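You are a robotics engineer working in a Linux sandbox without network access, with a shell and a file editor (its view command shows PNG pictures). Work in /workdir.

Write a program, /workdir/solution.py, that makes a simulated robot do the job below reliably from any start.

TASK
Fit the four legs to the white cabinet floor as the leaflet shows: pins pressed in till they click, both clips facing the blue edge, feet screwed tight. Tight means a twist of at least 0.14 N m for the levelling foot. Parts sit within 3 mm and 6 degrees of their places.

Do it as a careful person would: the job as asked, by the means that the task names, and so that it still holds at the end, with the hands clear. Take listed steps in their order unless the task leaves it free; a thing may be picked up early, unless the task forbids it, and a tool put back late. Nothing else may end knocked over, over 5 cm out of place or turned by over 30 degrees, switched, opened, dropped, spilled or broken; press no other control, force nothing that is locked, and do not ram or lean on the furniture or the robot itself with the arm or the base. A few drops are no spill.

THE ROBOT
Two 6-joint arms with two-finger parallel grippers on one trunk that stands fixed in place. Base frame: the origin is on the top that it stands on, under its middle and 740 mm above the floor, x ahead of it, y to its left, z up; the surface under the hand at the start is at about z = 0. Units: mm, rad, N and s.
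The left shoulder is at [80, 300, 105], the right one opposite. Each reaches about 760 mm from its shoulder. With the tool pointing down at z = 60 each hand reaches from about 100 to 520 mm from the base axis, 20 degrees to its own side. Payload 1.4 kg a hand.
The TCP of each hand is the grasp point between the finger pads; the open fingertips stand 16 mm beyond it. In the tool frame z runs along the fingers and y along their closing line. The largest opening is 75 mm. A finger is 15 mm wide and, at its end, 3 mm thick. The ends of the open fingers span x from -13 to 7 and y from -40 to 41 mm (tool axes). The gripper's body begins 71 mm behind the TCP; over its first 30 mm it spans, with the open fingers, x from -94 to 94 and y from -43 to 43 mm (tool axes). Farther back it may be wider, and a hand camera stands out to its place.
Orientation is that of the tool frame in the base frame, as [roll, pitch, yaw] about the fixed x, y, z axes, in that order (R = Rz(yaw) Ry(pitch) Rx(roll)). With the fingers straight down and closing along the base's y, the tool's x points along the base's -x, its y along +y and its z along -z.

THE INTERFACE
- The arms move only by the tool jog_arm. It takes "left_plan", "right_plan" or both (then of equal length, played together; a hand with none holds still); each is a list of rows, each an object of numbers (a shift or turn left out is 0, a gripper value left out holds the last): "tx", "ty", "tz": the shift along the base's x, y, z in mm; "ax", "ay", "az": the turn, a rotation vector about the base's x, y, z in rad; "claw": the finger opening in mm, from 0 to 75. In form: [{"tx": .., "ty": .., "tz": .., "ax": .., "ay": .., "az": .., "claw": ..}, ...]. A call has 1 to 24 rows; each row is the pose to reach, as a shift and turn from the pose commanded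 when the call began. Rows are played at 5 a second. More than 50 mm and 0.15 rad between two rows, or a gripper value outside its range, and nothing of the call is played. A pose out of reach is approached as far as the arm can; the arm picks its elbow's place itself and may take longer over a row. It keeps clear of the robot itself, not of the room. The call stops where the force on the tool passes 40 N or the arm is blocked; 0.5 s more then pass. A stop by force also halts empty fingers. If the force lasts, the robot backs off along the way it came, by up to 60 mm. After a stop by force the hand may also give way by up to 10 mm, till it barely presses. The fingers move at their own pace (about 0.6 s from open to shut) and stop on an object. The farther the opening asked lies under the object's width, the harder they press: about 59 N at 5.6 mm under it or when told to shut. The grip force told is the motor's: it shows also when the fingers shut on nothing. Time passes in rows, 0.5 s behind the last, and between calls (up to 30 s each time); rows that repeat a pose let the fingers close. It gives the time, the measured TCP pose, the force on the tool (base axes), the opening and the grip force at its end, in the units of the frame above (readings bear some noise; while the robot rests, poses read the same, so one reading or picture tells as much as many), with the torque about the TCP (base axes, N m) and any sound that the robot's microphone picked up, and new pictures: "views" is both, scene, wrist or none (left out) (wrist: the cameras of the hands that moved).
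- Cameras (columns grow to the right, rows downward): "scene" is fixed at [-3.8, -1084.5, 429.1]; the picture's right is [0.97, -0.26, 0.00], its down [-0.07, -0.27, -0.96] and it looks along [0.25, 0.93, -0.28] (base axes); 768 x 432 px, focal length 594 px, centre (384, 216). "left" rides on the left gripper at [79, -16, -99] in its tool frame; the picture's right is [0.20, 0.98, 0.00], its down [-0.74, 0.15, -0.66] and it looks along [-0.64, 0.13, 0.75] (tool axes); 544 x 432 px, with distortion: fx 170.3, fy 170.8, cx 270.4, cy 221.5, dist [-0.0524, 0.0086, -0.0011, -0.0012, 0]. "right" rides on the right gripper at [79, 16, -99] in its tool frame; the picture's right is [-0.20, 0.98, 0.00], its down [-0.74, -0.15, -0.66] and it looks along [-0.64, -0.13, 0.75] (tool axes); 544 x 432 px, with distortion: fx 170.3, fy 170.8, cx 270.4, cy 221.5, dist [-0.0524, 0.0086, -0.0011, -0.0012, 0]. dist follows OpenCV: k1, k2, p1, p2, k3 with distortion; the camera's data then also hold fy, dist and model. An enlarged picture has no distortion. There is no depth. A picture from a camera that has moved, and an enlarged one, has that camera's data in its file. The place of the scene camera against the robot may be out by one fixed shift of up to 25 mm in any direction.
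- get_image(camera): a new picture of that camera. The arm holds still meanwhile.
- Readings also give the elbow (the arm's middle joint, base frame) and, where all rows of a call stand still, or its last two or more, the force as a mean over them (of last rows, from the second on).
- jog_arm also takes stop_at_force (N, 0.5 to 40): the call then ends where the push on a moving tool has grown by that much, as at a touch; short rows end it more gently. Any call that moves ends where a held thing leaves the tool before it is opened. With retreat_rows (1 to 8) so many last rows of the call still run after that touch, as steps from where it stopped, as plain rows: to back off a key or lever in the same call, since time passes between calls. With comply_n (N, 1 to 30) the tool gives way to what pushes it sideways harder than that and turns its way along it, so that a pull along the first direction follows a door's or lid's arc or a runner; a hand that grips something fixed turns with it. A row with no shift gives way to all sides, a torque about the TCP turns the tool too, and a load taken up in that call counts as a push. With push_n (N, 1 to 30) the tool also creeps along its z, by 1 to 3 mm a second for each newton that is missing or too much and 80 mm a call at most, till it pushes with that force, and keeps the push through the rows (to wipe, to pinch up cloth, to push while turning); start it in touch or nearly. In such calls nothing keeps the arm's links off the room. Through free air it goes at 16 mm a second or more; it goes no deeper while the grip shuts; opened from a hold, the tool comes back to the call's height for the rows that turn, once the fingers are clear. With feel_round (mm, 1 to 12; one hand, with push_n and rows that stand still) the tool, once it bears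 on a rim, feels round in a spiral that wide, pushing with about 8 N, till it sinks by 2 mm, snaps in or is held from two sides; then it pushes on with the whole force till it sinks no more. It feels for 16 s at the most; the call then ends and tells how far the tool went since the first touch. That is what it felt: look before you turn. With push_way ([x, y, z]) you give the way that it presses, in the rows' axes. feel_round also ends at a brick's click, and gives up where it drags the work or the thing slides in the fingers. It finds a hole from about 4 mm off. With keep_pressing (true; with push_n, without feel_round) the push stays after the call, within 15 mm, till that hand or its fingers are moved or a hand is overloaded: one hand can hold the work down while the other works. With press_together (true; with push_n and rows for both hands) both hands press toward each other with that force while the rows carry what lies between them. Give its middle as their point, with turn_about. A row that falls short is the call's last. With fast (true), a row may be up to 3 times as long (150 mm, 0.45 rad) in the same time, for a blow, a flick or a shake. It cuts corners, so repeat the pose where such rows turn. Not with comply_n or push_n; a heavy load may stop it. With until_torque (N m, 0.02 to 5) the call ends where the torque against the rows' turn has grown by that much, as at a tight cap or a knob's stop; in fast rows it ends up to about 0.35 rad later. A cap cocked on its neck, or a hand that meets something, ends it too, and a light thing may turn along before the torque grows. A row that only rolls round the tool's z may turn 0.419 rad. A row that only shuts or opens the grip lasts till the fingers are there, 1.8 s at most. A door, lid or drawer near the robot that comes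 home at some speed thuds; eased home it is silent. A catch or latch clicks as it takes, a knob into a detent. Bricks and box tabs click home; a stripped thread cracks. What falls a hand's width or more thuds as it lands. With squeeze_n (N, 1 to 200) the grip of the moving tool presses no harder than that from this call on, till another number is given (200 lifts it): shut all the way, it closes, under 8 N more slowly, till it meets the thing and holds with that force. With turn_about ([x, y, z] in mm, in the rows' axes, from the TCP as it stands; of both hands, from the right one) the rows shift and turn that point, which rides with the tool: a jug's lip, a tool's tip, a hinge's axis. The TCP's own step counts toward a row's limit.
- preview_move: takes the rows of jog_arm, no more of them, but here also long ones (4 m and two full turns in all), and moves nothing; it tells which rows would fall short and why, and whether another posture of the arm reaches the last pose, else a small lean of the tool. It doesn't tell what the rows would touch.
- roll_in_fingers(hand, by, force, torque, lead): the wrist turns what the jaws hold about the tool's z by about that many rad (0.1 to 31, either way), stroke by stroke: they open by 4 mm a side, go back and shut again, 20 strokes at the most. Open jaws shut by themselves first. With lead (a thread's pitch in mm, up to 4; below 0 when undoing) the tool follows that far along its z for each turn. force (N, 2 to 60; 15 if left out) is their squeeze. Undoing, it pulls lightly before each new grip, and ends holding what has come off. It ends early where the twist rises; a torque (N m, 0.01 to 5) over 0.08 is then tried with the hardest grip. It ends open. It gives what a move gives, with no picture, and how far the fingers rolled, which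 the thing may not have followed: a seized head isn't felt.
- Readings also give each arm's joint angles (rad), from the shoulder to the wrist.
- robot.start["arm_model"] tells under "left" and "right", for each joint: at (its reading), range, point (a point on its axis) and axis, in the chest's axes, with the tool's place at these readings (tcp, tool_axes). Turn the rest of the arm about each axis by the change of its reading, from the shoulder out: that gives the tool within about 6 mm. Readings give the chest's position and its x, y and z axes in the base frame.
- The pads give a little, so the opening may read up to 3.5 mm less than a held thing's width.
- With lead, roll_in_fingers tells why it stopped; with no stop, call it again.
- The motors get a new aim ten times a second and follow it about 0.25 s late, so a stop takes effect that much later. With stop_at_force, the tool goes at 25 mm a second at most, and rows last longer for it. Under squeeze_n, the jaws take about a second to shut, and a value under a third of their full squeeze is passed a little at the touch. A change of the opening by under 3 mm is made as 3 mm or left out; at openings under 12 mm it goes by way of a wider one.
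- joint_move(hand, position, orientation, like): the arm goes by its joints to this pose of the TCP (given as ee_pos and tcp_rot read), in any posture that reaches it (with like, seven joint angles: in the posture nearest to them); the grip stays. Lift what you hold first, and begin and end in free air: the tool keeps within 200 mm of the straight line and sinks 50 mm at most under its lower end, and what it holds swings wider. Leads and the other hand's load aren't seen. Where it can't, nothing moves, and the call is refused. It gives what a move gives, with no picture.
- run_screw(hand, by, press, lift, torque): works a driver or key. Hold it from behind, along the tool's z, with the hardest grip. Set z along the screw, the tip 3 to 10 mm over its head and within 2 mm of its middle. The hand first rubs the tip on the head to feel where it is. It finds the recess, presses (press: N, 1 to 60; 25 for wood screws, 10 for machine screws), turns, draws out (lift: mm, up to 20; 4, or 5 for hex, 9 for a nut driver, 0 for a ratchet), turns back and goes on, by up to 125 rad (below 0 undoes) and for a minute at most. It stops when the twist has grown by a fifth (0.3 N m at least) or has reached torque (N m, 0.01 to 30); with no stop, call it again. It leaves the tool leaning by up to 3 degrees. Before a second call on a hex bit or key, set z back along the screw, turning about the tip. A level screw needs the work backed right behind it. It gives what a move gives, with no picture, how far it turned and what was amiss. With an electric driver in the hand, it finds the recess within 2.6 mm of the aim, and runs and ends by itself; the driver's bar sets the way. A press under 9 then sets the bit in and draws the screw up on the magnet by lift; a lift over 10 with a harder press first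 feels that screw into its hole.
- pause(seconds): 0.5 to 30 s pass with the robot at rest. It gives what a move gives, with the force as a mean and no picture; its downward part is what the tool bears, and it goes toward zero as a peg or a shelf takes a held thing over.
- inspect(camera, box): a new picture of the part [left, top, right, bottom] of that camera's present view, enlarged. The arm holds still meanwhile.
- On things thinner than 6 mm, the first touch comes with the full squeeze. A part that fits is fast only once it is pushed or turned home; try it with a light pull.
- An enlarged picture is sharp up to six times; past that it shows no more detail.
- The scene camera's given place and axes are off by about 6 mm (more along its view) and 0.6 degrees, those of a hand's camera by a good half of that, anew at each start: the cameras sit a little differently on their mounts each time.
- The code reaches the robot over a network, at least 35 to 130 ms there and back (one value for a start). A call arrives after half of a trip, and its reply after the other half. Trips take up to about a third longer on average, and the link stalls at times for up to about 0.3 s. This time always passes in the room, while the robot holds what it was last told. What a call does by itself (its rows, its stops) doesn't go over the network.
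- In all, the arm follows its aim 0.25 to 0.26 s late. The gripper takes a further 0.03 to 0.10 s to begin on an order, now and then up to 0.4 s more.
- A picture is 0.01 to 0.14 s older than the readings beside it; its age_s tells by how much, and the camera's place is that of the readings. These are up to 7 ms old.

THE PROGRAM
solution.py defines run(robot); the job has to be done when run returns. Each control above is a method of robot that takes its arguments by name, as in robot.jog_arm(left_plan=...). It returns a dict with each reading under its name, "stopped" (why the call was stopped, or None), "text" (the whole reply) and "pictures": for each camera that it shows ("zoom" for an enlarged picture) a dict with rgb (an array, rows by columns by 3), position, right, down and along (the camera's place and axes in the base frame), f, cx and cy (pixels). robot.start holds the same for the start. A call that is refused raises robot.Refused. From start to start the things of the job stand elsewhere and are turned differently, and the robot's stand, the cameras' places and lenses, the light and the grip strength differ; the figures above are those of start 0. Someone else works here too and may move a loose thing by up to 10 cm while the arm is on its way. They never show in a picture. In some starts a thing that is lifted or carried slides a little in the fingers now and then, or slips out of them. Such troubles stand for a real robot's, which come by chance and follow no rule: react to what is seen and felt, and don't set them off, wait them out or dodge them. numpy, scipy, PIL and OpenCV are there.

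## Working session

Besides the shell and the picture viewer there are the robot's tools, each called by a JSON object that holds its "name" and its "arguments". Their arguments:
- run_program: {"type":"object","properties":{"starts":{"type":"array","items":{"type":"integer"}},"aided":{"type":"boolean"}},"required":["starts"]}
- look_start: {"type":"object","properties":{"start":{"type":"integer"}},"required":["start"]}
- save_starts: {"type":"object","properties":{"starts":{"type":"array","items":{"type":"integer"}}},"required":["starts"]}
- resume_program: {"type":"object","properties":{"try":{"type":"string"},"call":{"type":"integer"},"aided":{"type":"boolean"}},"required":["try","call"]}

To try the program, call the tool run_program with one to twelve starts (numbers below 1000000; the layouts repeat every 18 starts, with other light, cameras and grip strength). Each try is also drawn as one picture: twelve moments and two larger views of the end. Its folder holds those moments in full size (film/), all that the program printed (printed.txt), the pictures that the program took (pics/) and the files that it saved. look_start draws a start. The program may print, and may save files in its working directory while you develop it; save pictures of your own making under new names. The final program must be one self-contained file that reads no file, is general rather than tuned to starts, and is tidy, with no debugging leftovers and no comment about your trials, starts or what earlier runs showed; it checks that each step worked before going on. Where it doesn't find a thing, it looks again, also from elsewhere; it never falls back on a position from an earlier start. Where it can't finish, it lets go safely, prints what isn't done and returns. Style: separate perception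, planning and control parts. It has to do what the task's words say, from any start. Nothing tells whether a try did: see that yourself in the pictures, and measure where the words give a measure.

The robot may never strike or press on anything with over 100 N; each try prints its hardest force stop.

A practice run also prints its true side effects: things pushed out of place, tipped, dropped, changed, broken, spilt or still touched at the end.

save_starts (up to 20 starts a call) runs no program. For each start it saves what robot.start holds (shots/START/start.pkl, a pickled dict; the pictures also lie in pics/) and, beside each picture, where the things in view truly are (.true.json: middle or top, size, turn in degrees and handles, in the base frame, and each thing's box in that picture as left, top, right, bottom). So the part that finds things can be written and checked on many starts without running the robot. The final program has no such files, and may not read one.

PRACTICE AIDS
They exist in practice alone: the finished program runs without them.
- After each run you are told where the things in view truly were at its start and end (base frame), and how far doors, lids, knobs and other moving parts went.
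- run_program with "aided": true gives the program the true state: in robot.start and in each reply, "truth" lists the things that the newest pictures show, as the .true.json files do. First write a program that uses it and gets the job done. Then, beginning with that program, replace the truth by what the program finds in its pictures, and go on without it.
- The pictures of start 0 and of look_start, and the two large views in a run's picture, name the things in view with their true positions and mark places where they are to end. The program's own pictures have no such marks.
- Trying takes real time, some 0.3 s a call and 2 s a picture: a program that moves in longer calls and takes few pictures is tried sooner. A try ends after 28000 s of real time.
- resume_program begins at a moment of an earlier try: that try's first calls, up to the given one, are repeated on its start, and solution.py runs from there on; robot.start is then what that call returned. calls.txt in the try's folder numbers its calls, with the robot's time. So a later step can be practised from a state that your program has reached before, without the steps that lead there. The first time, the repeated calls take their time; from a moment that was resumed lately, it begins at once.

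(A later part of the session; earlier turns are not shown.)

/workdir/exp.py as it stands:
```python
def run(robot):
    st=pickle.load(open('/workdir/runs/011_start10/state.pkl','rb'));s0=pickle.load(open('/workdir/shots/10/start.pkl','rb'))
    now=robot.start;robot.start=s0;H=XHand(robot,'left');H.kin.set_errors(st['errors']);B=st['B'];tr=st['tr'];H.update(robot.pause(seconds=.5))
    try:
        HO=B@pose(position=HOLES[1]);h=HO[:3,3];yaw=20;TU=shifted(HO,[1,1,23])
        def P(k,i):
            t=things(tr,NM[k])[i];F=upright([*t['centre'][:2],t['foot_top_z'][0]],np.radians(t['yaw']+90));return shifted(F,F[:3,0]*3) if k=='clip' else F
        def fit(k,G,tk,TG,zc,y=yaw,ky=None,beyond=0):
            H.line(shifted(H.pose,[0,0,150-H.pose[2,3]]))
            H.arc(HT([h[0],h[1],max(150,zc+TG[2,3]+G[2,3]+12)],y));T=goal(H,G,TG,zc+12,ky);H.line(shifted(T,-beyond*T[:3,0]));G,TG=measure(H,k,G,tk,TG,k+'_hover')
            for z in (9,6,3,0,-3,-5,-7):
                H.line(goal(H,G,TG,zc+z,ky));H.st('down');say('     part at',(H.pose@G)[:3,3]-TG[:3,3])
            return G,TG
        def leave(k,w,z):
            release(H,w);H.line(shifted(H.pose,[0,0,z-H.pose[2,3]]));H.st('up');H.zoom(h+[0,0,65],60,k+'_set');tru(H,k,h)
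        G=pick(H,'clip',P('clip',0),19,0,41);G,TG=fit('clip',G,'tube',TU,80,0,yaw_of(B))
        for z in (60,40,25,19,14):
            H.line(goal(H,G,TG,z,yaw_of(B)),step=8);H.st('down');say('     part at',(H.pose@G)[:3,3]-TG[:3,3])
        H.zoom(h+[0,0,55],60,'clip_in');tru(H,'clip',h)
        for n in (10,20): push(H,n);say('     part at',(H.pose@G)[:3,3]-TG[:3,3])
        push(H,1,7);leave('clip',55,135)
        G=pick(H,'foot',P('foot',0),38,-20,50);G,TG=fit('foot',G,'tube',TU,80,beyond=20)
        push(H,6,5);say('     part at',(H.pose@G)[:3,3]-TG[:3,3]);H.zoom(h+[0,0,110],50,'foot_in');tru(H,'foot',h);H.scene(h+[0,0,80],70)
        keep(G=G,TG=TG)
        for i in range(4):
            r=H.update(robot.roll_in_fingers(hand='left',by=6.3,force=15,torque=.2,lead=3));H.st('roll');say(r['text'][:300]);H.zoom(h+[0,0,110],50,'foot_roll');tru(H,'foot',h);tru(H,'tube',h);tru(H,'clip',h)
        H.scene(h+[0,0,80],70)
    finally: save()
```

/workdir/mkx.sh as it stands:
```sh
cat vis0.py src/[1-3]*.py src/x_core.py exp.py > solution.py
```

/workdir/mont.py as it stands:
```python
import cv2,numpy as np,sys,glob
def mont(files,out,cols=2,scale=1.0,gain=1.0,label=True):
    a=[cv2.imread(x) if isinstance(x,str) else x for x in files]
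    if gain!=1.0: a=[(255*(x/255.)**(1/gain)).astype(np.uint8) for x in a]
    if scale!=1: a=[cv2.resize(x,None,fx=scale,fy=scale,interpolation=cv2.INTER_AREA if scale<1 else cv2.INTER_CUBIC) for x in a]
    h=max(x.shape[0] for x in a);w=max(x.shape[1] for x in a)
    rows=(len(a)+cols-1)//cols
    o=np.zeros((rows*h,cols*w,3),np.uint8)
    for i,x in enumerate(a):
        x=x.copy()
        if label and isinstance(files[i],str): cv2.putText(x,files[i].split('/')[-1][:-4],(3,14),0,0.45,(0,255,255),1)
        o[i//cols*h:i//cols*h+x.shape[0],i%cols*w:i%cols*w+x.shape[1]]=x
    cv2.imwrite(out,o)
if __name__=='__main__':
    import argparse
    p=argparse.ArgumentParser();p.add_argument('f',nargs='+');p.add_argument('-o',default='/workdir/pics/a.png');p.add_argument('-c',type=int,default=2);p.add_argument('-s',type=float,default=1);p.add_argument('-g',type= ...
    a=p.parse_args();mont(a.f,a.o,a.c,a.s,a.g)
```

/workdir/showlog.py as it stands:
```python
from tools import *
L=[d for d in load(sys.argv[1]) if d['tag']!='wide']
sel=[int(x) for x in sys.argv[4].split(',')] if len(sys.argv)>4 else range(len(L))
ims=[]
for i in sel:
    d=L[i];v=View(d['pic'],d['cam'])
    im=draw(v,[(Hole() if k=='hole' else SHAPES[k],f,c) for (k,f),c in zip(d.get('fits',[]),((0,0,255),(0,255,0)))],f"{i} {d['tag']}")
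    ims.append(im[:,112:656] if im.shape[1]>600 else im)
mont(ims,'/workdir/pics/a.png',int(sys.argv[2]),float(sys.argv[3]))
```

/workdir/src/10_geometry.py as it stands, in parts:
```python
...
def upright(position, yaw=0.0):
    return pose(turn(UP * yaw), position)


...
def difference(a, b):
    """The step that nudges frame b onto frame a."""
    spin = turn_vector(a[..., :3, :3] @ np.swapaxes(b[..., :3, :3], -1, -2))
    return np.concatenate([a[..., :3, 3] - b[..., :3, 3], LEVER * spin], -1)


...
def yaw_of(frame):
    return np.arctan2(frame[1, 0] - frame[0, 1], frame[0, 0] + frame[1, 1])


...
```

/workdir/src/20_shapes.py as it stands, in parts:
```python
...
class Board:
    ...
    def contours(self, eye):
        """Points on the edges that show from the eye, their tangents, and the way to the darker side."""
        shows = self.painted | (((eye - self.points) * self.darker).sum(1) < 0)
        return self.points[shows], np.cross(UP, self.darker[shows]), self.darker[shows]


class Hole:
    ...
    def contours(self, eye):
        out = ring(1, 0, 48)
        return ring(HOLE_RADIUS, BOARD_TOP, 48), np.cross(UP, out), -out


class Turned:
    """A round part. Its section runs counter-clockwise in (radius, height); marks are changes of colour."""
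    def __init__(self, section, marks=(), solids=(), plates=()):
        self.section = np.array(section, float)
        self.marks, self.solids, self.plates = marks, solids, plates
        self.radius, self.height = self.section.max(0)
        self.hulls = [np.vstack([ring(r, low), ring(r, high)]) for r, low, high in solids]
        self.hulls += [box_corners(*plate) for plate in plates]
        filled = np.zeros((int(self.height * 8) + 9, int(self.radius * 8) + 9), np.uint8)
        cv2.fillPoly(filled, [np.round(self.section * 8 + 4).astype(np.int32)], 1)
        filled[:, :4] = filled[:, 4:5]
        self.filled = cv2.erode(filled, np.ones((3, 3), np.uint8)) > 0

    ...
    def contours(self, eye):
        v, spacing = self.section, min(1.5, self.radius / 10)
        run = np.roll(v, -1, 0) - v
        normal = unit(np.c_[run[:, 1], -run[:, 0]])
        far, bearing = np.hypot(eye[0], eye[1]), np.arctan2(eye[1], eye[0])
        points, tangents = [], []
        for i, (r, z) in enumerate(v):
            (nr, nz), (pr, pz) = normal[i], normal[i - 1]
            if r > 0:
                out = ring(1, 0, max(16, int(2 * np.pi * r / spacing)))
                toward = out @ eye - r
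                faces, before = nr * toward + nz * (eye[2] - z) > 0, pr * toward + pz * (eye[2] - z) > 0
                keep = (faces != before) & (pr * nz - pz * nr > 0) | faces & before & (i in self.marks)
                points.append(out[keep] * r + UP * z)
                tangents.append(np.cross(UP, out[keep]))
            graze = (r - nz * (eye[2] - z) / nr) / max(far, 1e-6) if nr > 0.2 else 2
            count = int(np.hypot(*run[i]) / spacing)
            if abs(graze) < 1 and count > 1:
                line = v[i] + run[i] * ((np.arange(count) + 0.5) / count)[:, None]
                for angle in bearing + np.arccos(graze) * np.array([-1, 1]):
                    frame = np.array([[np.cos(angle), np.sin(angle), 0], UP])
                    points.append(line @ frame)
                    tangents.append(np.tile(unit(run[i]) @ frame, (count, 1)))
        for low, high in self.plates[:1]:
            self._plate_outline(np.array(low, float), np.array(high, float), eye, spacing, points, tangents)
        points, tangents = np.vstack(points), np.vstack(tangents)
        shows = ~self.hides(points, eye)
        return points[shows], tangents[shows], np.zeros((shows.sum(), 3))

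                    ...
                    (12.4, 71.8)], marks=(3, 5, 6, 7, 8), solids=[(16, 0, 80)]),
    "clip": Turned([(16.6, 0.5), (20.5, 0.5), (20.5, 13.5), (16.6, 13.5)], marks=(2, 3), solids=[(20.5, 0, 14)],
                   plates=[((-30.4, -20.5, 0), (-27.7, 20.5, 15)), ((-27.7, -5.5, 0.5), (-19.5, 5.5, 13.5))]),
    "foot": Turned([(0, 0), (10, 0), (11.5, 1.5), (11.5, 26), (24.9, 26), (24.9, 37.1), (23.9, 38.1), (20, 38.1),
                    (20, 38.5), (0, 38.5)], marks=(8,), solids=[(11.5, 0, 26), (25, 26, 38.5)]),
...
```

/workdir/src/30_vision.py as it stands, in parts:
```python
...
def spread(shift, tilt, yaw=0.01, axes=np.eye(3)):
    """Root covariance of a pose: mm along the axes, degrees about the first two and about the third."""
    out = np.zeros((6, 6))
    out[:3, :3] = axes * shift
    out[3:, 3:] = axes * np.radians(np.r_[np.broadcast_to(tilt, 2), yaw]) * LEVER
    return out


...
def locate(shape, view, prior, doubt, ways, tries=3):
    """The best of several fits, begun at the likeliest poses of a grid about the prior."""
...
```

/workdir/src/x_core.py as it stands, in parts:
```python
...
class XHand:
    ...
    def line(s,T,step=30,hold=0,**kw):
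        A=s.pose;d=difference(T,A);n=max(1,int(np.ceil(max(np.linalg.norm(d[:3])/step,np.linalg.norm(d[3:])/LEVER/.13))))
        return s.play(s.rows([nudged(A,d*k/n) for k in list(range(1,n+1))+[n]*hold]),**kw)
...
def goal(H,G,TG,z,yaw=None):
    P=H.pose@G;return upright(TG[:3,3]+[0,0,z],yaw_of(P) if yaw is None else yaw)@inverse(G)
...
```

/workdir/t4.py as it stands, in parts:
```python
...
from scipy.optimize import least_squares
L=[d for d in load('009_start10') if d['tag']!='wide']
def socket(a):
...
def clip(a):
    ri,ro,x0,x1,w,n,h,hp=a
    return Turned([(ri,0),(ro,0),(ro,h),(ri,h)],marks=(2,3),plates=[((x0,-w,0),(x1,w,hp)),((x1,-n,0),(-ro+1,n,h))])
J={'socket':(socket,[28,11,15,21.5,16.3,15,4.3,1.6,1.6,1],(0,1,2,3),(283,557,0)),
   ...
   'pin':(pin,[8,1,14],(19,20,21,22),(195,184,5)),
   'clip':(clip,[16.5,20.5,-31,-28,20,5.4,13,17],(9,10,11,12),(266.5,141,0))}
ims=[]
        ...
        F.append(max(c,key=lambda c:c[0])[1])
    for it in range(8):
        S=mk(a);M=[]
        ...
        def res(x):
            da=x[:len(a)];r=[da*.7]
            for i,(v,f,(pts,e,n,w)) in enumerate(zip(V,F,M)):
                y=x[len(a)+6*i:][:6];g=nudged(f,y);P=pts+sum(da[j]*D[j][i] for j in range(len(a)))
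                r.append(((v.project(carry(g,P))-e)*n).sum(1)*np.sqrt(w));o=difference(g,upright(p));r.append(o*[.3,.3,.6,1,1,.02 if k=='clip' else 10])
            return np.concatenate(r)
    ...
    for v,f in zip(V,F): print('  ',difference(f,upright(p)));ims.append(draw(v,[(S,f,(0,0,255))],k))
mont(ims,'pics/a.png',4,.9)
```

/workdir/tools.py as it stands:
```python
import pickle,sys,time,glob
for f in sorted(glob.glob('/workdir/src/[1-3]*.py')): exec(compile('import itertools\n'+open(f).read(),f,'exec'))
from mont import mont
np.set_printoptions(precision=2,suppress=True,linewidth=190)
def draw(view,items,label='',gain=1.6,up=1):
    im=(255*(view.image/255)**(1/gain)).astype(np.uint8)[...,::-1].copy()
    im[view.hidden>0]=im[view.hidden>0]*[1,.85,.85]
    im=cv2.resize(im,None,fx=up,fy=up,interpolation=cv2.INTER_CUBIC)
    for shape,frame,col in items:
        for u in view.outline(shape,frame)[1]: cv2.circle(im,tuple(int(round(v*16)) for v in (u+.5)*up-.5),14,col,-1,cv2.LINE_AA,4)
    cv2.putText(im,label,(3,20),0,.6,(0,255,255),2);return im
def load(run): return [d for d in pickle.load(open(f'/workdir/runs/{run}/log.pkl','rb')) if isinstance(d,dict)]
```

```bash
cd /workdir; cut -c1-200 runs/013_start10/out.txt; python showlog.py 013_start10 2 1
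```

```text
   fit table [266.56 141.4    0.17] [-0.23  0.16  2.7 ] sup 0.56 n 167 [-0.44 -1.7   0.17 -0.83  0.54  2.43]
  settle 2 [ 0.5  -0.32 -0.35 -0.03 -0.71 -1.17]
grip t 100.1 p [267.61 142.06  18.96] tilt [-0.01 -0.2  -0.11] F [-0.7 -0.2  0.4] T [-0.01 -0.02  0.  ] gap 38.8 55.9 {}
lift t 101.0 p [266.63 142.3   46.93] tilt [ 0.21  0.07 -0.21] F [-0.5  0.6 -1.8] T [-0.08 -0.04 -0.04] gap 38.8 56.3 {}
   G [ 0.56  0.32 18.47]
   fit held [208.18 444.73 117.  ] [-0.93 -0.48  3.53] sup 0.39 n 99 [-1.01 -0.23  0.83 -1.97 -2.19 -1.17]
   G [ 1.58  0.1  17.64]
   fit target [211.75 446.21  23.3 ] [ 0.16 -0.    4.  ] sup 0.65 n 17 [0.48 1.27 0.3  0.57 0.01 0.  ]
```

View /workdir/pics/a.png

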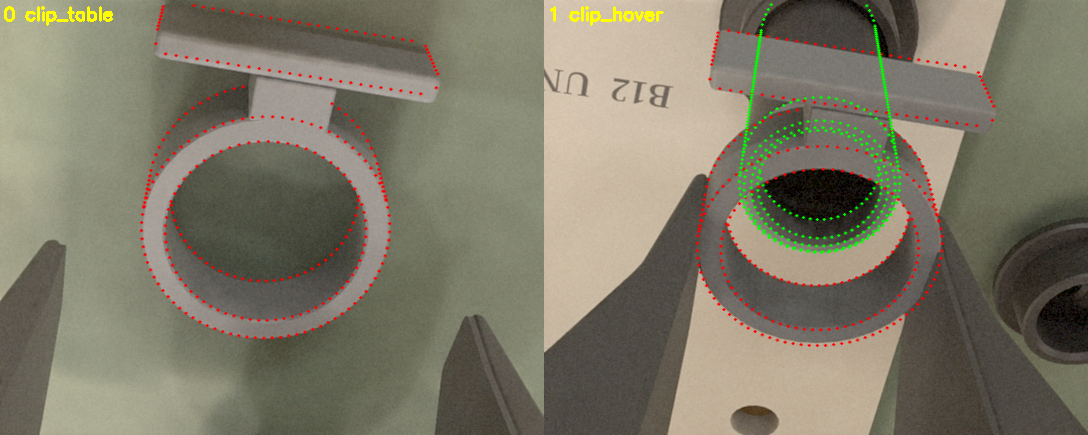

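```bash
cd /workdir; python - <<'E'
s=open('t4.py').read()
s=s.replace("L=[d for d in load('009_start10') if d['tag']!='wide']","L=[d for d in load('009_start10') if d['tag']!='wide']+load('013_start10')[:1]")
s=s.replace("ri,ro,x0,x1,w,n,h,hp=a","ri,ro,x0,x1,w,n,h,hp,z0=a").replace("(x0,-w,0)","(x0,-w,z0)").replace("[16.5,20.5,-31,-28,20,5.4,13,17],(9,10,11,12)","[16.5,20.5,-30.5,-27.5,20,5.4,13,17,0],(9,10,11,12,24)")
s=s.replace("mont(ims,'pics/a.png',4,.9)","mont(ims,'pics/a.png',3,1.1)")
open('t4.py','w').write(s)
E
python t4.py clip
```

```text
Traceback (most recent call last):
  File "/workdir/t4.py", line 31, in <module>
    P=upright(p,np.radians(yaw));f,s=v.best_shift(S,shifted(P,dz*v.camera[:3,2]),4);f=Fit(S,[v],P,spread([3,3,3],.3,3 if k=="clip" else .01),f,(2.5,2,1.5,1.5));c.append((f.support,f.frame))
                                     ^^^^^^^^^^^^
AttributeError: 'View' object has no attribute 'best_shift'
```

View /workdir/pics/a.png

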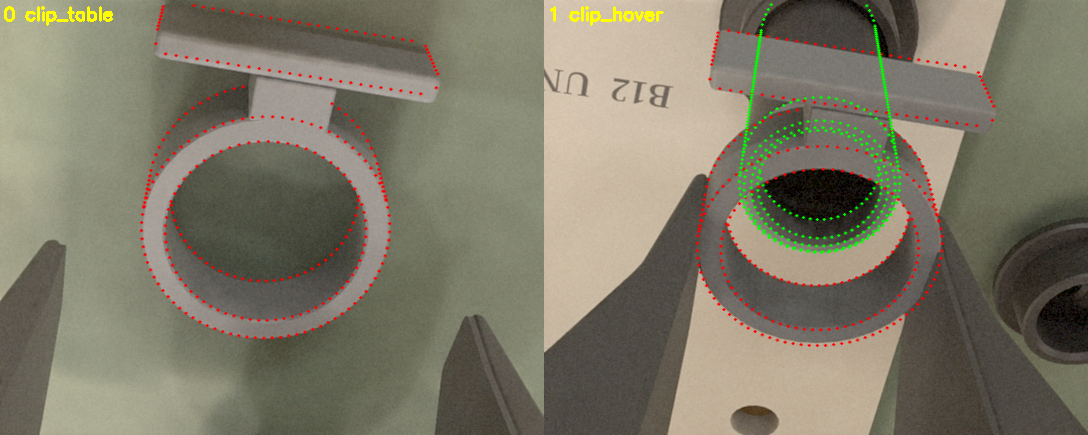

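```bash
cd /workdir; python - <<'E'
s=open('t4.py').read()
a=s.index("        c=[]\n");b=s.index("    for it in range(8)")
s=s[:a]+"        P=upright(p,np.radians(2));F.append(locate(S,v,P,spread([3,3,1],.3,1),np.eye(6)[:2]*4).frame)\n"+s[b:]
s=s.replace("[16.5,20.5,-30.5,-27.5,20,5.4,13,17,0]","[16.5,20.5,-30,-27,21,5.4,12,15,0]").replace(".02 if k=='clip'",".3 if k=='clip'").replace("o=difference(g,upright(p))","o=difference(g,upright(p,np.radians(2)))")
open('t4.py','w').write(s)
E
python t4.py clip
```

```text
Traceback (most recent call last):
  File "/workdir/t4.py", line 38, in <module>
    eye=carry(inverse(f),v.camera[None,:3,3])[0];q,t,_=S2.contours(eye,.3)
                                                       ~~~~~~~~~~~^^^^^^^^
TypeError: Turned.contours() takes 2 positional arguments but 3 were given
```

View /workdir/pics/a.png

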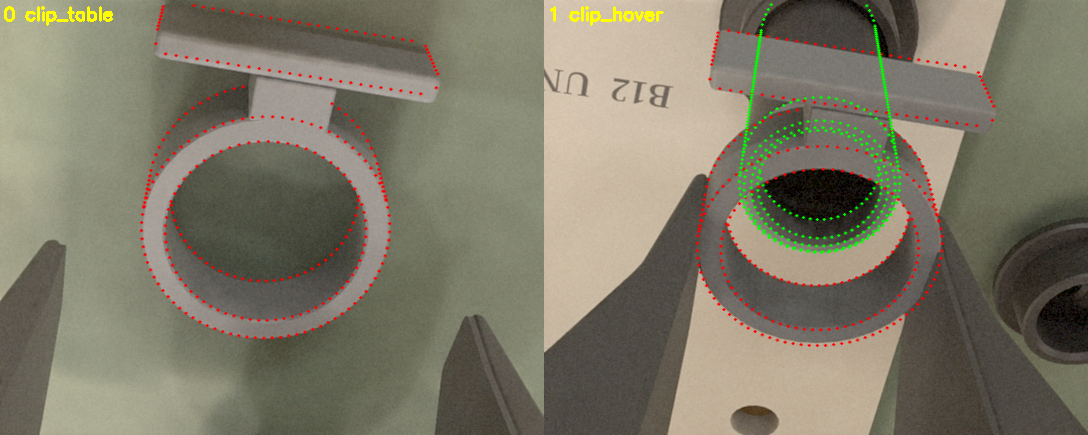

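```bash
cd /workdir; python - <<'E'
s=open('src/20_shapes.py').read()
s=s.replace("v, spacing = self.section, min(1.5, self.radius / 10)","v, spacing = self.section, self.spacing").replace("        self.radius, self.height = self.section.max(0)\n","        self.radius, self.height = self.section.max(0)\n        self.spacing = min(1.5, self.radius / 10)\n")
open('src/20_shapes.py','w').write(s)
s=open('t4.py').read()
s=s.replace("q,t,_=S2.contours(eye,.3)","S2.spacing=.3;q,t,_=S2.contours(eye)")
open('t4.py','w').write(s)
E
python t4.py clip
```

```text
clip [ 16.65  20.61 -30.05 -26.32  20.77   7.56  12.25  12.15  -1.04]
   [ 0.05 -1.76 -0.13 -2.4   1.72  5.85]
   [ 0.15  0.28 -0.17 -5.77  0.82  7.7 ]
   [ 0.16 -1.76  0.97 -2.01  0.39  6.69]
   [ 0.37 -0.17  0.44 -1.13  1.41  5.77]
   [ 0.26  0.38  1.03 -1.69  0.82  7.22]
```

View /workdir/pics/a.png

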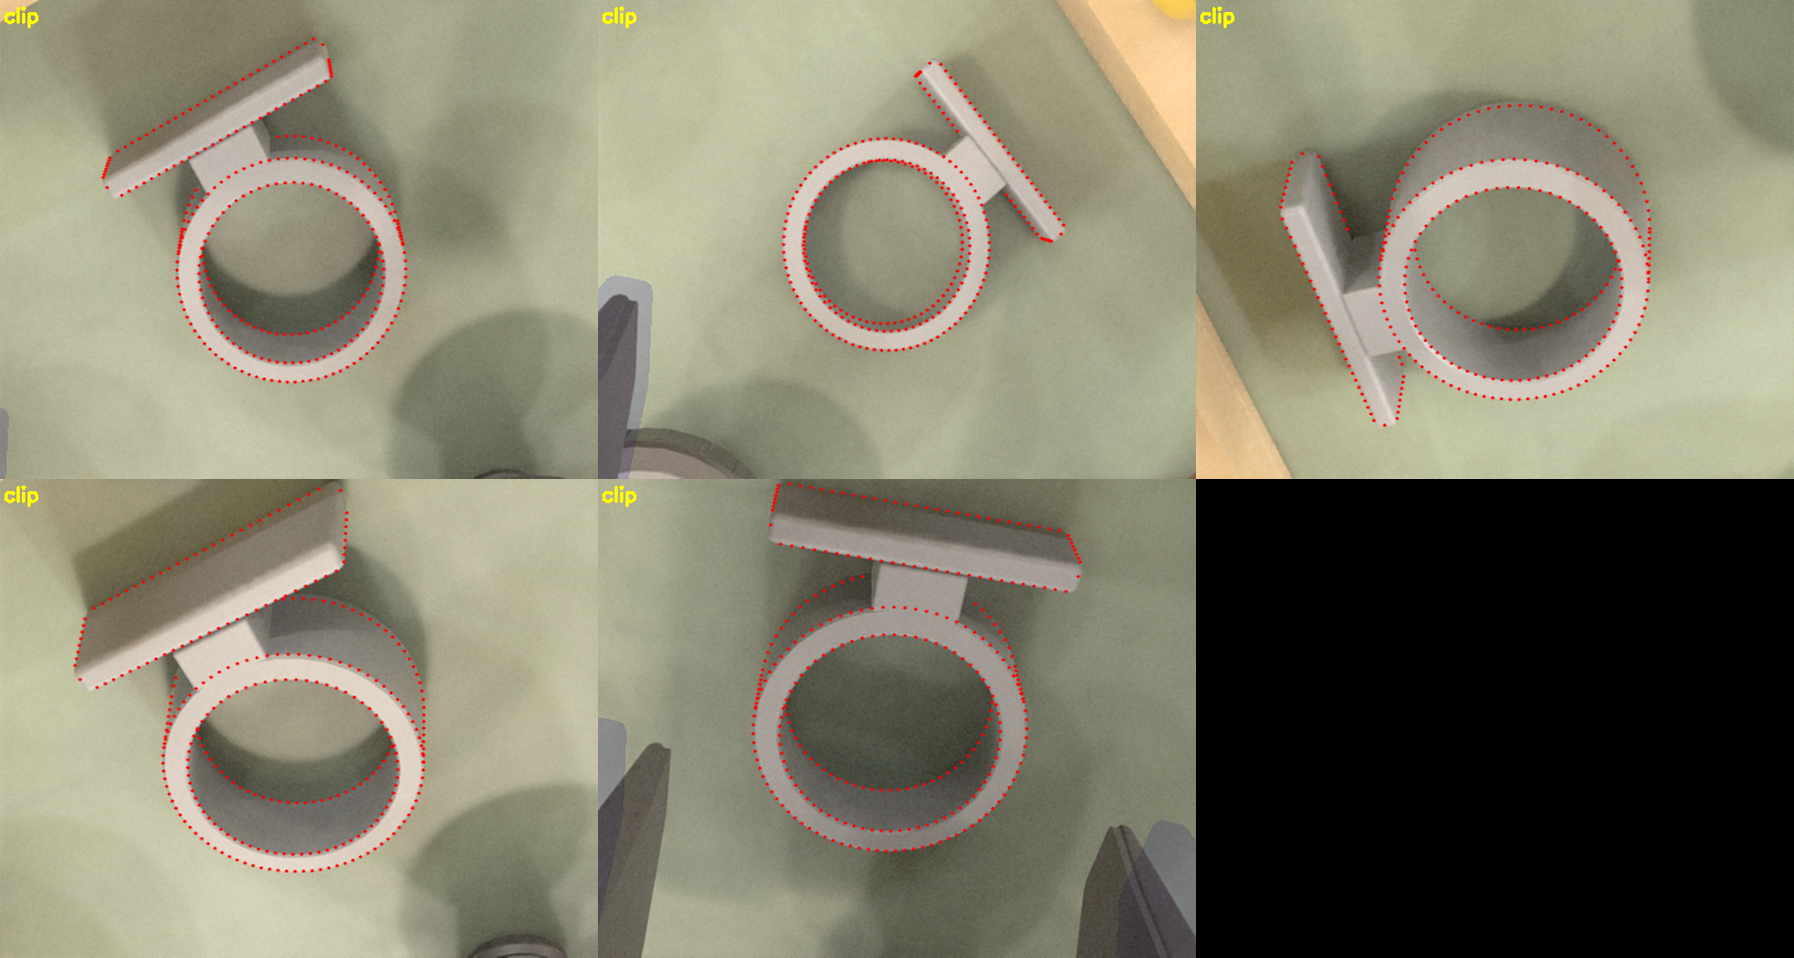

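```bash
cd /workdir; python - <<'E'
s=open('src/20_shapes.py').read()
a=s.index('    "clip": Turned');b=s.index('    "foot": Turned')
s=s[:a]+'''    "clip": Turned([(16.6, 0.8), (20.6, 0.8), (20.6, 13.1), (16.6, 13.1)], marks=(2, 3), solids=[(20.6, 0, 14)],
                   plates=[((-30, -20.8, -0.2), (-26.3, 20.8, 13)), ((-26.3, -5.5, 0.8), (-19.5, 5.5, 13))]),
'''+s[b:]
open('src/20_shapes.py','w').write(s)
s=open('exp.py').read()
s=s.replace("80,0,yaw_of(B))","80,0,yaw_of(B),beyond=40)").replace("beyond=20","beyond=30")
s=s.replace("            for z in (9,","            H.line(goal(H,G,TG,zc+12,ky))\n            for z in (9,")
open('exp.py','w').write(s)
E
sh mkx.sh
```

```text
(no output)
```

{"name": "resume_program", "arguments": {"try": "011_start10", "call": 92, "aided": true}}

```text
start 10: the program ran to its end; ended at 404 s after 67 calls; force stops 0; side effects: leg foot0 is still touched; picture: runs/014_start10/film.png
truly, at the start (base frame, mm): cabinet floor middle [300.0, 365.0, 9.0], turned -86.0 degrees; leg socket middle [100.0, 457.0, 18.0], turned -73.0 degrees; leg tube middle [370.0, 541.0, 40.0], turned -92.0 degrees; toe kick clip middle [264.0, 143.0, 7.0], turned -88.0 degrees; leg socket middle [118.0, 608.0, 18.0], turned -86.0 degrees; leg tube middle [385.0, 632.0, 40.0], turned -101.0 degrees; toe kick clip middle [259.0, 52.0, 7.0], turned -93.0 degrees; leg socket middle [205.0, 565.0, 18.0], turned -105.0 degrees; leg tube middle [429.0, 556.0, 40.0], turned -71.0 degrees; leg socket middle [283.0, 557.0, 18.0], turned -81.0 degrees; leg tube middle [445.0, 639.0, 40.0], turned -89.0 degrees; locking pin middle [195.0, 184.0, 27.0], turned -90.0 degrees; levelling foot middle [342.0, 160.0, 19.0], turned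 -101.0 degrees; locking pin middle [195.0, 138.0, 27.0], turned -90.0 degrees; levelling foot middle [351.0, 65.0, 19.0], turned -102.0 degrees; locking pin middle [195.0, 92.0, 27.0], turned -90.0 degrees
truly, at the end (base frame, mm): cabinet floor middle [301.0, 366.0, 9.0], turned -86.0 degrees; leg socket middle [100.0, 457.0, 18.0], turned -73.0 degrees; leg tube middle [210.0, 444.0, 63.0], turned -176.0 degrees; toe kick clip middle [206.0, 444.0, 49.0], turned -86.0 degrees; leg socket middle [118.0, 608.0, 18.0], turned -86.0 degrees; leg tube middle [385.0, 632.0, 40.0], turned -101.0 degrees; leg socket middle [211.0, 445.0, 25.0], turned -145.0 degrees; leg tube middle [429.0, 556.0, 40.0], turned -71.0 degrees; leg socket middle [283.0, 557.0, 18.0], turned -81.0 degrees; leg tube middle [445.0, 639.0, 40.0], turned -89.0 degrees; levelling foot middle [211.0, 444.0, 107.0], turned 169.0 degrees; locking pin middle [195.0, 138.0, 27.0], turned -90.0 degrees; levelling foot middle [351.0, 65.0, 19.0], turned -102.0 degrees; locking pin middle [195.0, 92.0, 27.0], turned -90.0 degrees; levelling foot middle [420.0, 157.0, 19.0], turned -118.0 degrees; locking pin middle [195.0, 46.0, 27.0], turned -90.0 degrees
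```

```bash
cd /workdir; cut -c1-420 runs/014_start10/out.txt; python showlog.py 014_start10 5 .7
```

```text
   fit table [266.86 141.83   0.46] [-0.56  0.38  2.21] sup 0.72 n 220 [-0.14 -1.27  0.46 -1.96  1.29  0.75]
  settle 2 [ 0.88 -0.61  0.06 -0.26  0.11 -1.14]
grip t 100.0 p [268.01 141.65  19.26] tilt [-0.02 -0.08 -0.39] F [-0.6  1.1  0. ] T [-0.05 -0.01  0.  ] gap 38.8 55.9 {}
lift t 100.8 p [266.38 143.21  47.52] tilt [0.21 0.3  0.2 ] F [-2.5  1.3 -2.7] T [-0.06 -0.06  0.  ] gap 38.8 55.9 {}
   G [ 0.87  0.63 18.61]
   fit held [247.12 442.29 114.8 ] [-0.24  0.23  3.55] sup 0.72 n 184 [-1.   -0.61  0.15  0.4  -0.45 -1.56]
   G [ 1.89  0.05 18.46]
   fit target [212.01 445.12  23.11] [0.17 0.28 4.  ] sup 0.85 n 247 [0.73 0.19 0.11 0.56 1.01 0.  ]
down t 107.7 p [213.77 445.07 131.47] tilt [ 0.25 -0.27  1.93] F [2.1 0.1 0.1] T [-0.05  0.03  0.  ] gap 38.8 56.1 {}
     part at [-0.04  0.02 89.89]
down t 108.5 p [213.69 445.32 128.66] tilt [ 0.24 -0.27  1.93] F [0.  0.7 0.8] T [-0.01 -0.02 -0.02] gap 38.8 55.9 {}
     part at [-0.12  0.27 87.09]
down t 109.2 p [214.08 445.65 124.63] tilt [ 0.47 -0.27  1.82] F [ 0.8  0.2 -0.1] T [-0.03 -0.02 -0.04] gap 38.8 56.0 {}
     part at [ 0.27  0.68 83.06]
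down t 110.0 p [213.   444.57 121.73] tilt [ 0.3  -0.04  1.86] F [0.8 1.3 0.4] T [-0.06 -0.01 -0.02] gap 38.8 56.3 {}
     part at [-0.89 -0.46 80.17]
down t 110.8 p [214.17 444.99 118.76] tilt [ 0.54 -0.21  1.87] F [ 0.2 -0.4  0. ] T [-0.04  0.01 -0.02] gap 38.8 56.1 {}
     part at [ 0.33  0.03 77.19]
down t 111.5 p [213.26 445.02 116.96] tilt [ 0.36 -0.15  1.93] F [1.  1.1 0.7] T [-0.02  0.    0.  ] gap 38.8 55.8 {}
     part at [-0.59  0.01 75.39]
down t 112.3 p [213.95 445.29 115.62] tilt [ 0.48 -0.32  1.99] F [1.2 0.9 1. ] T [-0.06 -0.01  0.  ] gap 38.8 55.9 {}
     part at [ 0.16  0.31 74.04]
down t 113.2 p [214.46 445.24 101.28] tilt [ 0.59 -0.54  1.95] F [0.1 0.  1.2] T [-0.05  0.05 -0.02] gap 38.8 55.4 {}
     part at [ 0.73  0.3  59.7 ]
down t 114.4 p [214.26 444.73  81.97] tilt [ 0.25 -0.04  2.03] F [ 0.3 -0.3  1.1] T [-0.03 -0.02  0.01] gap 38.8 56.0 {}
     part at [ 0.38 -0.33 40.4 ]
down t 115.4 p [213.92 445.79  66.48] tilt [ 0.29 -0.04  2.15] F [0.8 0.2 0.7] T [-0.05  0.02  0.04] gap 38.8 56.0 {}
     part at [ 0.04  0.75 24.91]
down t 116.1 p [214.16 444.75  60.67] tilt [ 0.47 -0.15  1.87] F [1.6 1.3 2.7] T [-0.07  0.01 -0.03] gap 38.8 55.9 {}
     part at [ 0.31 -0.23 19.1 ]
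down t 116.9 p [214.06 445.04  60.24] tilt [ 0.58 -0.15  1.87] F [1.3 1.  8.4] T [-0.04 -0.04  0.  ] gap 38.8 55.9 {}
     part at [ 0.21  0.09 18.67]
   truth clip ([206.0, 444.0, 49.0], 0, -86.0, [42.0, 56.0]) board [301.0, 366.0, 9.0] -86.0
 push10 t 118.1 p [213.14 445.47  59.87] tilt [ 0.64 -0.31  2.  ] F [ 2.  -0.9  8.8] T [0.   0.11 0.04] gap 38.8 55.9 {}
     part at [-0.66  0.54 18.29]
 push20 t 119.3 p [213.25 445.2   59.26] tilt [ 0.86 -0.32  1.82] F [ 1.7  1.4 18. ] T [-0.36  0.11  0.03] gap 38.8 55.6 {}
     part at [-0.55  0.35 17.69]
 push1 t 121.2 p [213.13 445.4   60.13] tilt [ 0.98 -0.42  1.95] F [-0.1 -1.2  4.4] T [-0.11  0.09  0.04] gap 38.8 56.6 {}
open t 122.2 p [212.68 445.4   58.27] tilt [0.57 0.08 1.86] F [1.1 0.2 1.8] T [-0.07  0.08  0.06] gap 54.7 0.1 {}
up t 123.4 p [213.69 445.4  128.54] tilt [0.48 0.14 1.97] F [ 1.  -0.7 -2.5] T [ 0.03 -0.03  0.  ] gap 54.7 0.1 {}
   truth clip ([206.0, 444.0, 49.0], 0, -86.0, [42.0, 56.0]) board [301.0, 366.0, 9.0] -86.0
   fit table [339.61 158.86   0.44] [ -0.42   0.23 -11.  ] sup 0.80 n 160 [-2.39 -1.14  0.44 -1.38  0.92 -0.  ]
  settle 2 [ 0.65 -0.33  0.06 -0.53 -0.38  0.29]
grip t 131.7 p [339.81 157.98  37.37] tilt [ -0.01  -0.16 -19.98] F [-1.3  0.8  1.2] T [ 0.01 -0.03 -0.01] gap 48.3 55.9 {}
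lift t 132.6 p [339.84 158.32  65.98] tilt [  0.04   0.18 -19.97] F [-0.7 -0.4 -1.5] T [-0.02 -0.07 -0.02] gap 48.3 55.3 {}
   G [ 0.83  0.16 37.62]
   fit held [237.03 453.5  116.46] [-0.46  0.13 28.64] sup 0.93 n 142 [-0.15 -0.52  1.26 -0.51 -0.35 -0.  ]
   G [ 1.14 -0.28 36.35]
   fit target [211.96 444.88  22.96] [0.11 0.32 4.  ] sup 0.70 n 273 [ 0.69 -0.05 -0.04  0.35  1.13  0.  ]
down t 139.5 p [213.66 445.4  148.82] tilt [ 0.81 -0.42 19.87] F [1.9 2.  2.2] T [-0.04  0.06 -0.03] gap 48.3 55.8 {}
     part at [ 0.9   0.42 89.5 ]
down t 140.4 p [212.3  445.74 145.74] tilt [ 0.77 -0.26 19.86] F [2.1 2.3 1.1] T [-0.05  0.01  0.  ] gap 48.3 56.1 {}
     part at [-0.56  0.72 86.41]
down t 141.1 p [212.5  444.89 142.88] tilt [ 0.64 -0.16 19.97] F [2.  1.4 0.9] T [-0.03  0.02  0.03] gap 48.3 56.2 {}
     part at [-0.4  -0.22 83.56]
down t 141.9 p [212.03 445.23 139.42] tilt [ 0.56 -0.06 19.96] F [-1.  -1.4 -0.6] T [-0.07  0.05  0.05] gap 48.3 55.8 {}
     part at [-0.93  0.06 80.1 ]
down t 142.7 p [213.69 445.61 136.98] tilt [ 0.72 -0.26 19.86] F [-0.4 -0.3  0.9] T [-0.04  0.02 -0.02] gap 48.3 55.6 {}
     part at [ 0.84  0.56 77.66]
down t 143.4 p [212.99 445.04 133.01] tilt [ 0.57 -0.06 19.85] F [0.3 0.1 0.2] T [-0.05  0.02 -0.06] gap 48.3 55.4 {}
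     part at [ 0.03 -0.12 73.69]
down t 144.2 p [212.64 445.33 133.03] tilt [ 0.55 -0.01 19.85] F [ 0.1 -0.3 -0.6] T [0.   0.03 0.02] gap 48.3 56.3 {}
     part at [-0.35  0.14 73.72]
 push6 t 145.8 p [212.33 445.36 124.77] tilt [ 0.7  -0.28 19.74] F [1.8 0.  7.1] T [-0.04  0.06 -0.02] gap 48.3 56.0 {}
     part at [-0.52  0.3  65.45]
   truth foot ([211.0, 444.0, 107.0], 0, -60.0, [88.0, 127.0]) board [301.0, 366.0, 9.0] -86.0
roll t 213.5 p [215.42 444.36 120.31] tilt [  0.14   1.23 -85.21] F [-0.3 -0.4  0.3] T [0.01 0.02 0.01] gap 74.8 0.1 {'fingers rolled': 2.164, 'strokes': 4}
time_s: 213.5
left_ee_pos: [213.9, 452.7, 125.7]
left_tcp_rot: [3.102, -0.051, 1.67]
left_contact_force: [-0.3, -0.4, 0.3]
left_mean force: [-0.35, 0.45, -0.1]
left_wrist_torque: [0.01, 0.02, 0.01]
left_finger_gap: 74.8
left_finger_force: 0.1
left_joint angles: [-0.579, -0.365, 0.0, 2.131, 1.316, 1.
   truth foot ([211.0, 445.0, 107.0], 0, 177.0, [88.0, 126.0]) board [301.0, 366.0, 9.0] -86.0
   truth tube ([211.0, 445.0, 63.0], 0, -167.0, [23.0, 103.0]) board [301.0, 366.0, 9.0] -86.0
   truth clip ([206.0, 444.0, 49.0], 0, -88.0, [42.0, 56.0]) board [301.0, 366.0, 9.0] -86.0
roll t 275.8 p [219.83 440.62 117.27] tilt [  0.62   2.23 -87.71] F [0.5 0.2 0.9] T [0.   0.04 0.04] gap 74.5 0.0 {'fingers rolled': 0.052, 'strokes': 3}
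time_s: 275.8
left_ee_pos: [218.6, 448.5, 122.6]
left_tcp_rot: [3.108, -0.067, 1.627]
left_contact_force: [0.5, 0.2, 0.9]
left_mean force: [-0.07, 0.43, 0.8]
left_wrist_torque: [0.0, 0.04, 0.04]
left_finger_gap: 74.5
left_finger_force: 0.0
left_joint angles: [-0.539, -0.367, 0.0, 2.147, 1.302, 1.614
   truth foot ([211.0, 444.0, 107.0], 0, 175.0, [88.0, 126.0]) board [301.0, 366.0, 9.0] -86.0
   truth tube ([211.0, 444.0, 63.0], 0, -169.0, [23.0, 103.0]) board [301.0, 366.0, 9.0] -86.0
   truth clip ([206.0, 444.0, 49.0], 0, -85.0, [42.0, 56.0]) board [301.0, 366.0, 9.0] -86.0
roll t 340.0 p [220.43 440.   115.33] tilt [  1.06   2.81 -86.75] F [ 0.7  0.3 -0.2] T [-0.02  0.    0.01] gap 74.8 0.2 {'fingers rolled': 0.105, 'strokes': 3}
time_s: 340.0
left_ee_pos: [219.3, 447.7, 120.6]
left_tcp_rot: [3.108, -0.077, 1.644]
left_contact_force: [0.7, 0.3, -0.2]
left_mean force: [0.62, -0.09, 0.23]
left_wrist_torque: [-0.02, 0.0, 0.01]
left_finger_gap: 74.8
left_finger_force: 0.2
left_joint angles: [-0.524, -0.367, 0.0, 2.157, 1.288, 1.
   truth foot ([211.0, 445.0, 107.0], 0, 169.0, [88.0, 126.0]) board [301.0, 366.0, 9.0] -86.0
   truth tube ([211.0, 445.0, 63.0], 0, -176.0, [23.0, 103.0]) board [301.0, 366.0, 9.0] -86.0
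   truth clip ([206.0, 444.0, 49.0], 0, -86.0, [42.0, 56.0]) board [301.0, 366.0, 9.0] -86.0
roll t 404.0 p [224.83 435.86 127.72] tilt [  1.54   4.06 -90.93] F [-1.   0.   0.5] T [ 0.   -0.04 -0.03] gap 74.8 0.1 {'fingers rolled': 0.052, 'strokes': 3}
time_s: 404.0
left_ee_pos: [224.0, 442.8, 133.0]
left_tcp_rot: [3.119, -0.096, 1.571]
left_contact_force: [-1.0, 0.0, 0.5]
left_mean force: [-0.21, 0.53, 0.17]
left_wrist_torque: [0.0, -0.04, -0.03]
left_finger_gap: 74.8
left_finger_force: 0.1
left_joint angles: [-0.478, -0.374, 0.0, 2.115, 1.333, 1
   truth foot ([211.0, 444.0, 107.0], 0, 169.0, [88.0, 126.0]) board [301.0, 366.0, 9.0] -86.0
   truth tube ([210.0, 444.0, 63.0], 0, -176.0, [23.0, 103.0]) board [301.0, 366.0, 9.0] -86.0
   truth clip ([206.0, 444.0, 49.0], 0, -86.0, [42.0, 56.0]) board [301.0, 366.0, 9.0] -86.0
```

View /workdir/pics/a.png

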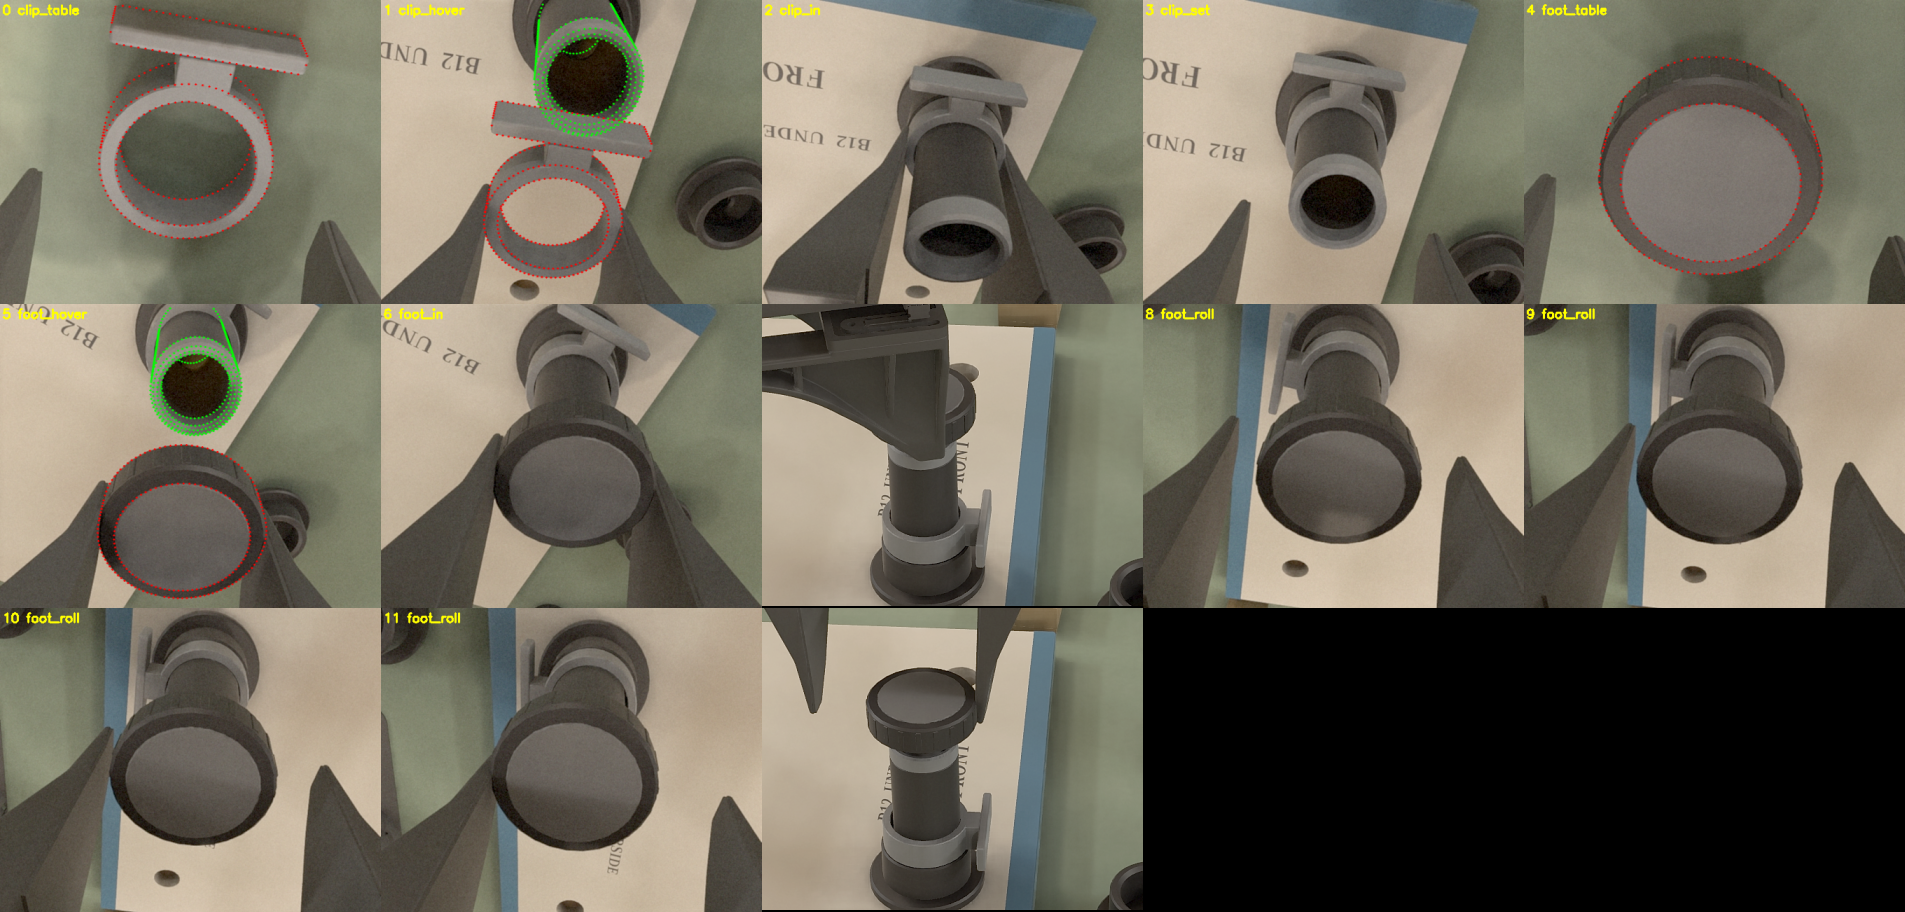

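```bash
cd /workdir; cat runs/014_start10/calls.txt | tail -22; ls runs/014_start10; ls pics
```

```text
138 137.4 s jog_arm
139 137.5 s inspect
140 138.7 s jog_arm
141 139.5 s jog_arm
142 140.4 s jog_arm
143 141.1 s jog_arm
144 141.9 s jog_arm
145 142.7 s jog_arm
146 143.4 s jog_arm
147 144.2 s jog_arm
148 145.8 s jog_arm
149 145.8 s inspect
150 145.9 s inspect
151 213.5 s roll_in_fingers
152 213.5 s inspect
153 275.8 s roll_in_fingers
154 275.9 s inspect
155 340.0 s roll_in_fingers
156 340.1 s inspect
157 404.0 s roll_in_fingers
158 404.0 s inspect
159 404.1 s inspect
calls.txt
film
film.png
log.pkl
out.txt
pics
printed.txt
solution.py
state.pkl
a.png
b.png
m0.png
m1.png
m2.png
```

```bash
cd /workdir; ls runs/002_start2/pics runs/003_start12/pics runs/005_start12/pics | head -40
```

```text
runs/002_start2/pics:
000_left.json
000_left.png
000_right.json
000_right.png
000_scene.json
000_scene.png

runs/003_start12/pics:
000_left.json
000_left.png
000_right.json
000_right.png
000_scene.json
000_scene.png
001_zoom.json
001_zoom.png
002_zoom.json
002_zoom.png
003_zoom.json
003_zoom.png
004_zoom.json
004_zoom.png
005_zoom.json
005_zoom.png
006_zoom.json
006_zoom.png
007_zoom.json
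007_zoom.png
008_zoom.json
008_zoom.png

runs/005_start12/pics:
000_left.json
000_left.png
000_right.json
000_right.png
000_scene.json
000_scene.png
003_left.json
```

```bash
cd /workdir; python mont.py runs/003_start12/pics/00[1-8]_zoom.png -c 4 -s .6
```

```text
(no output)
```

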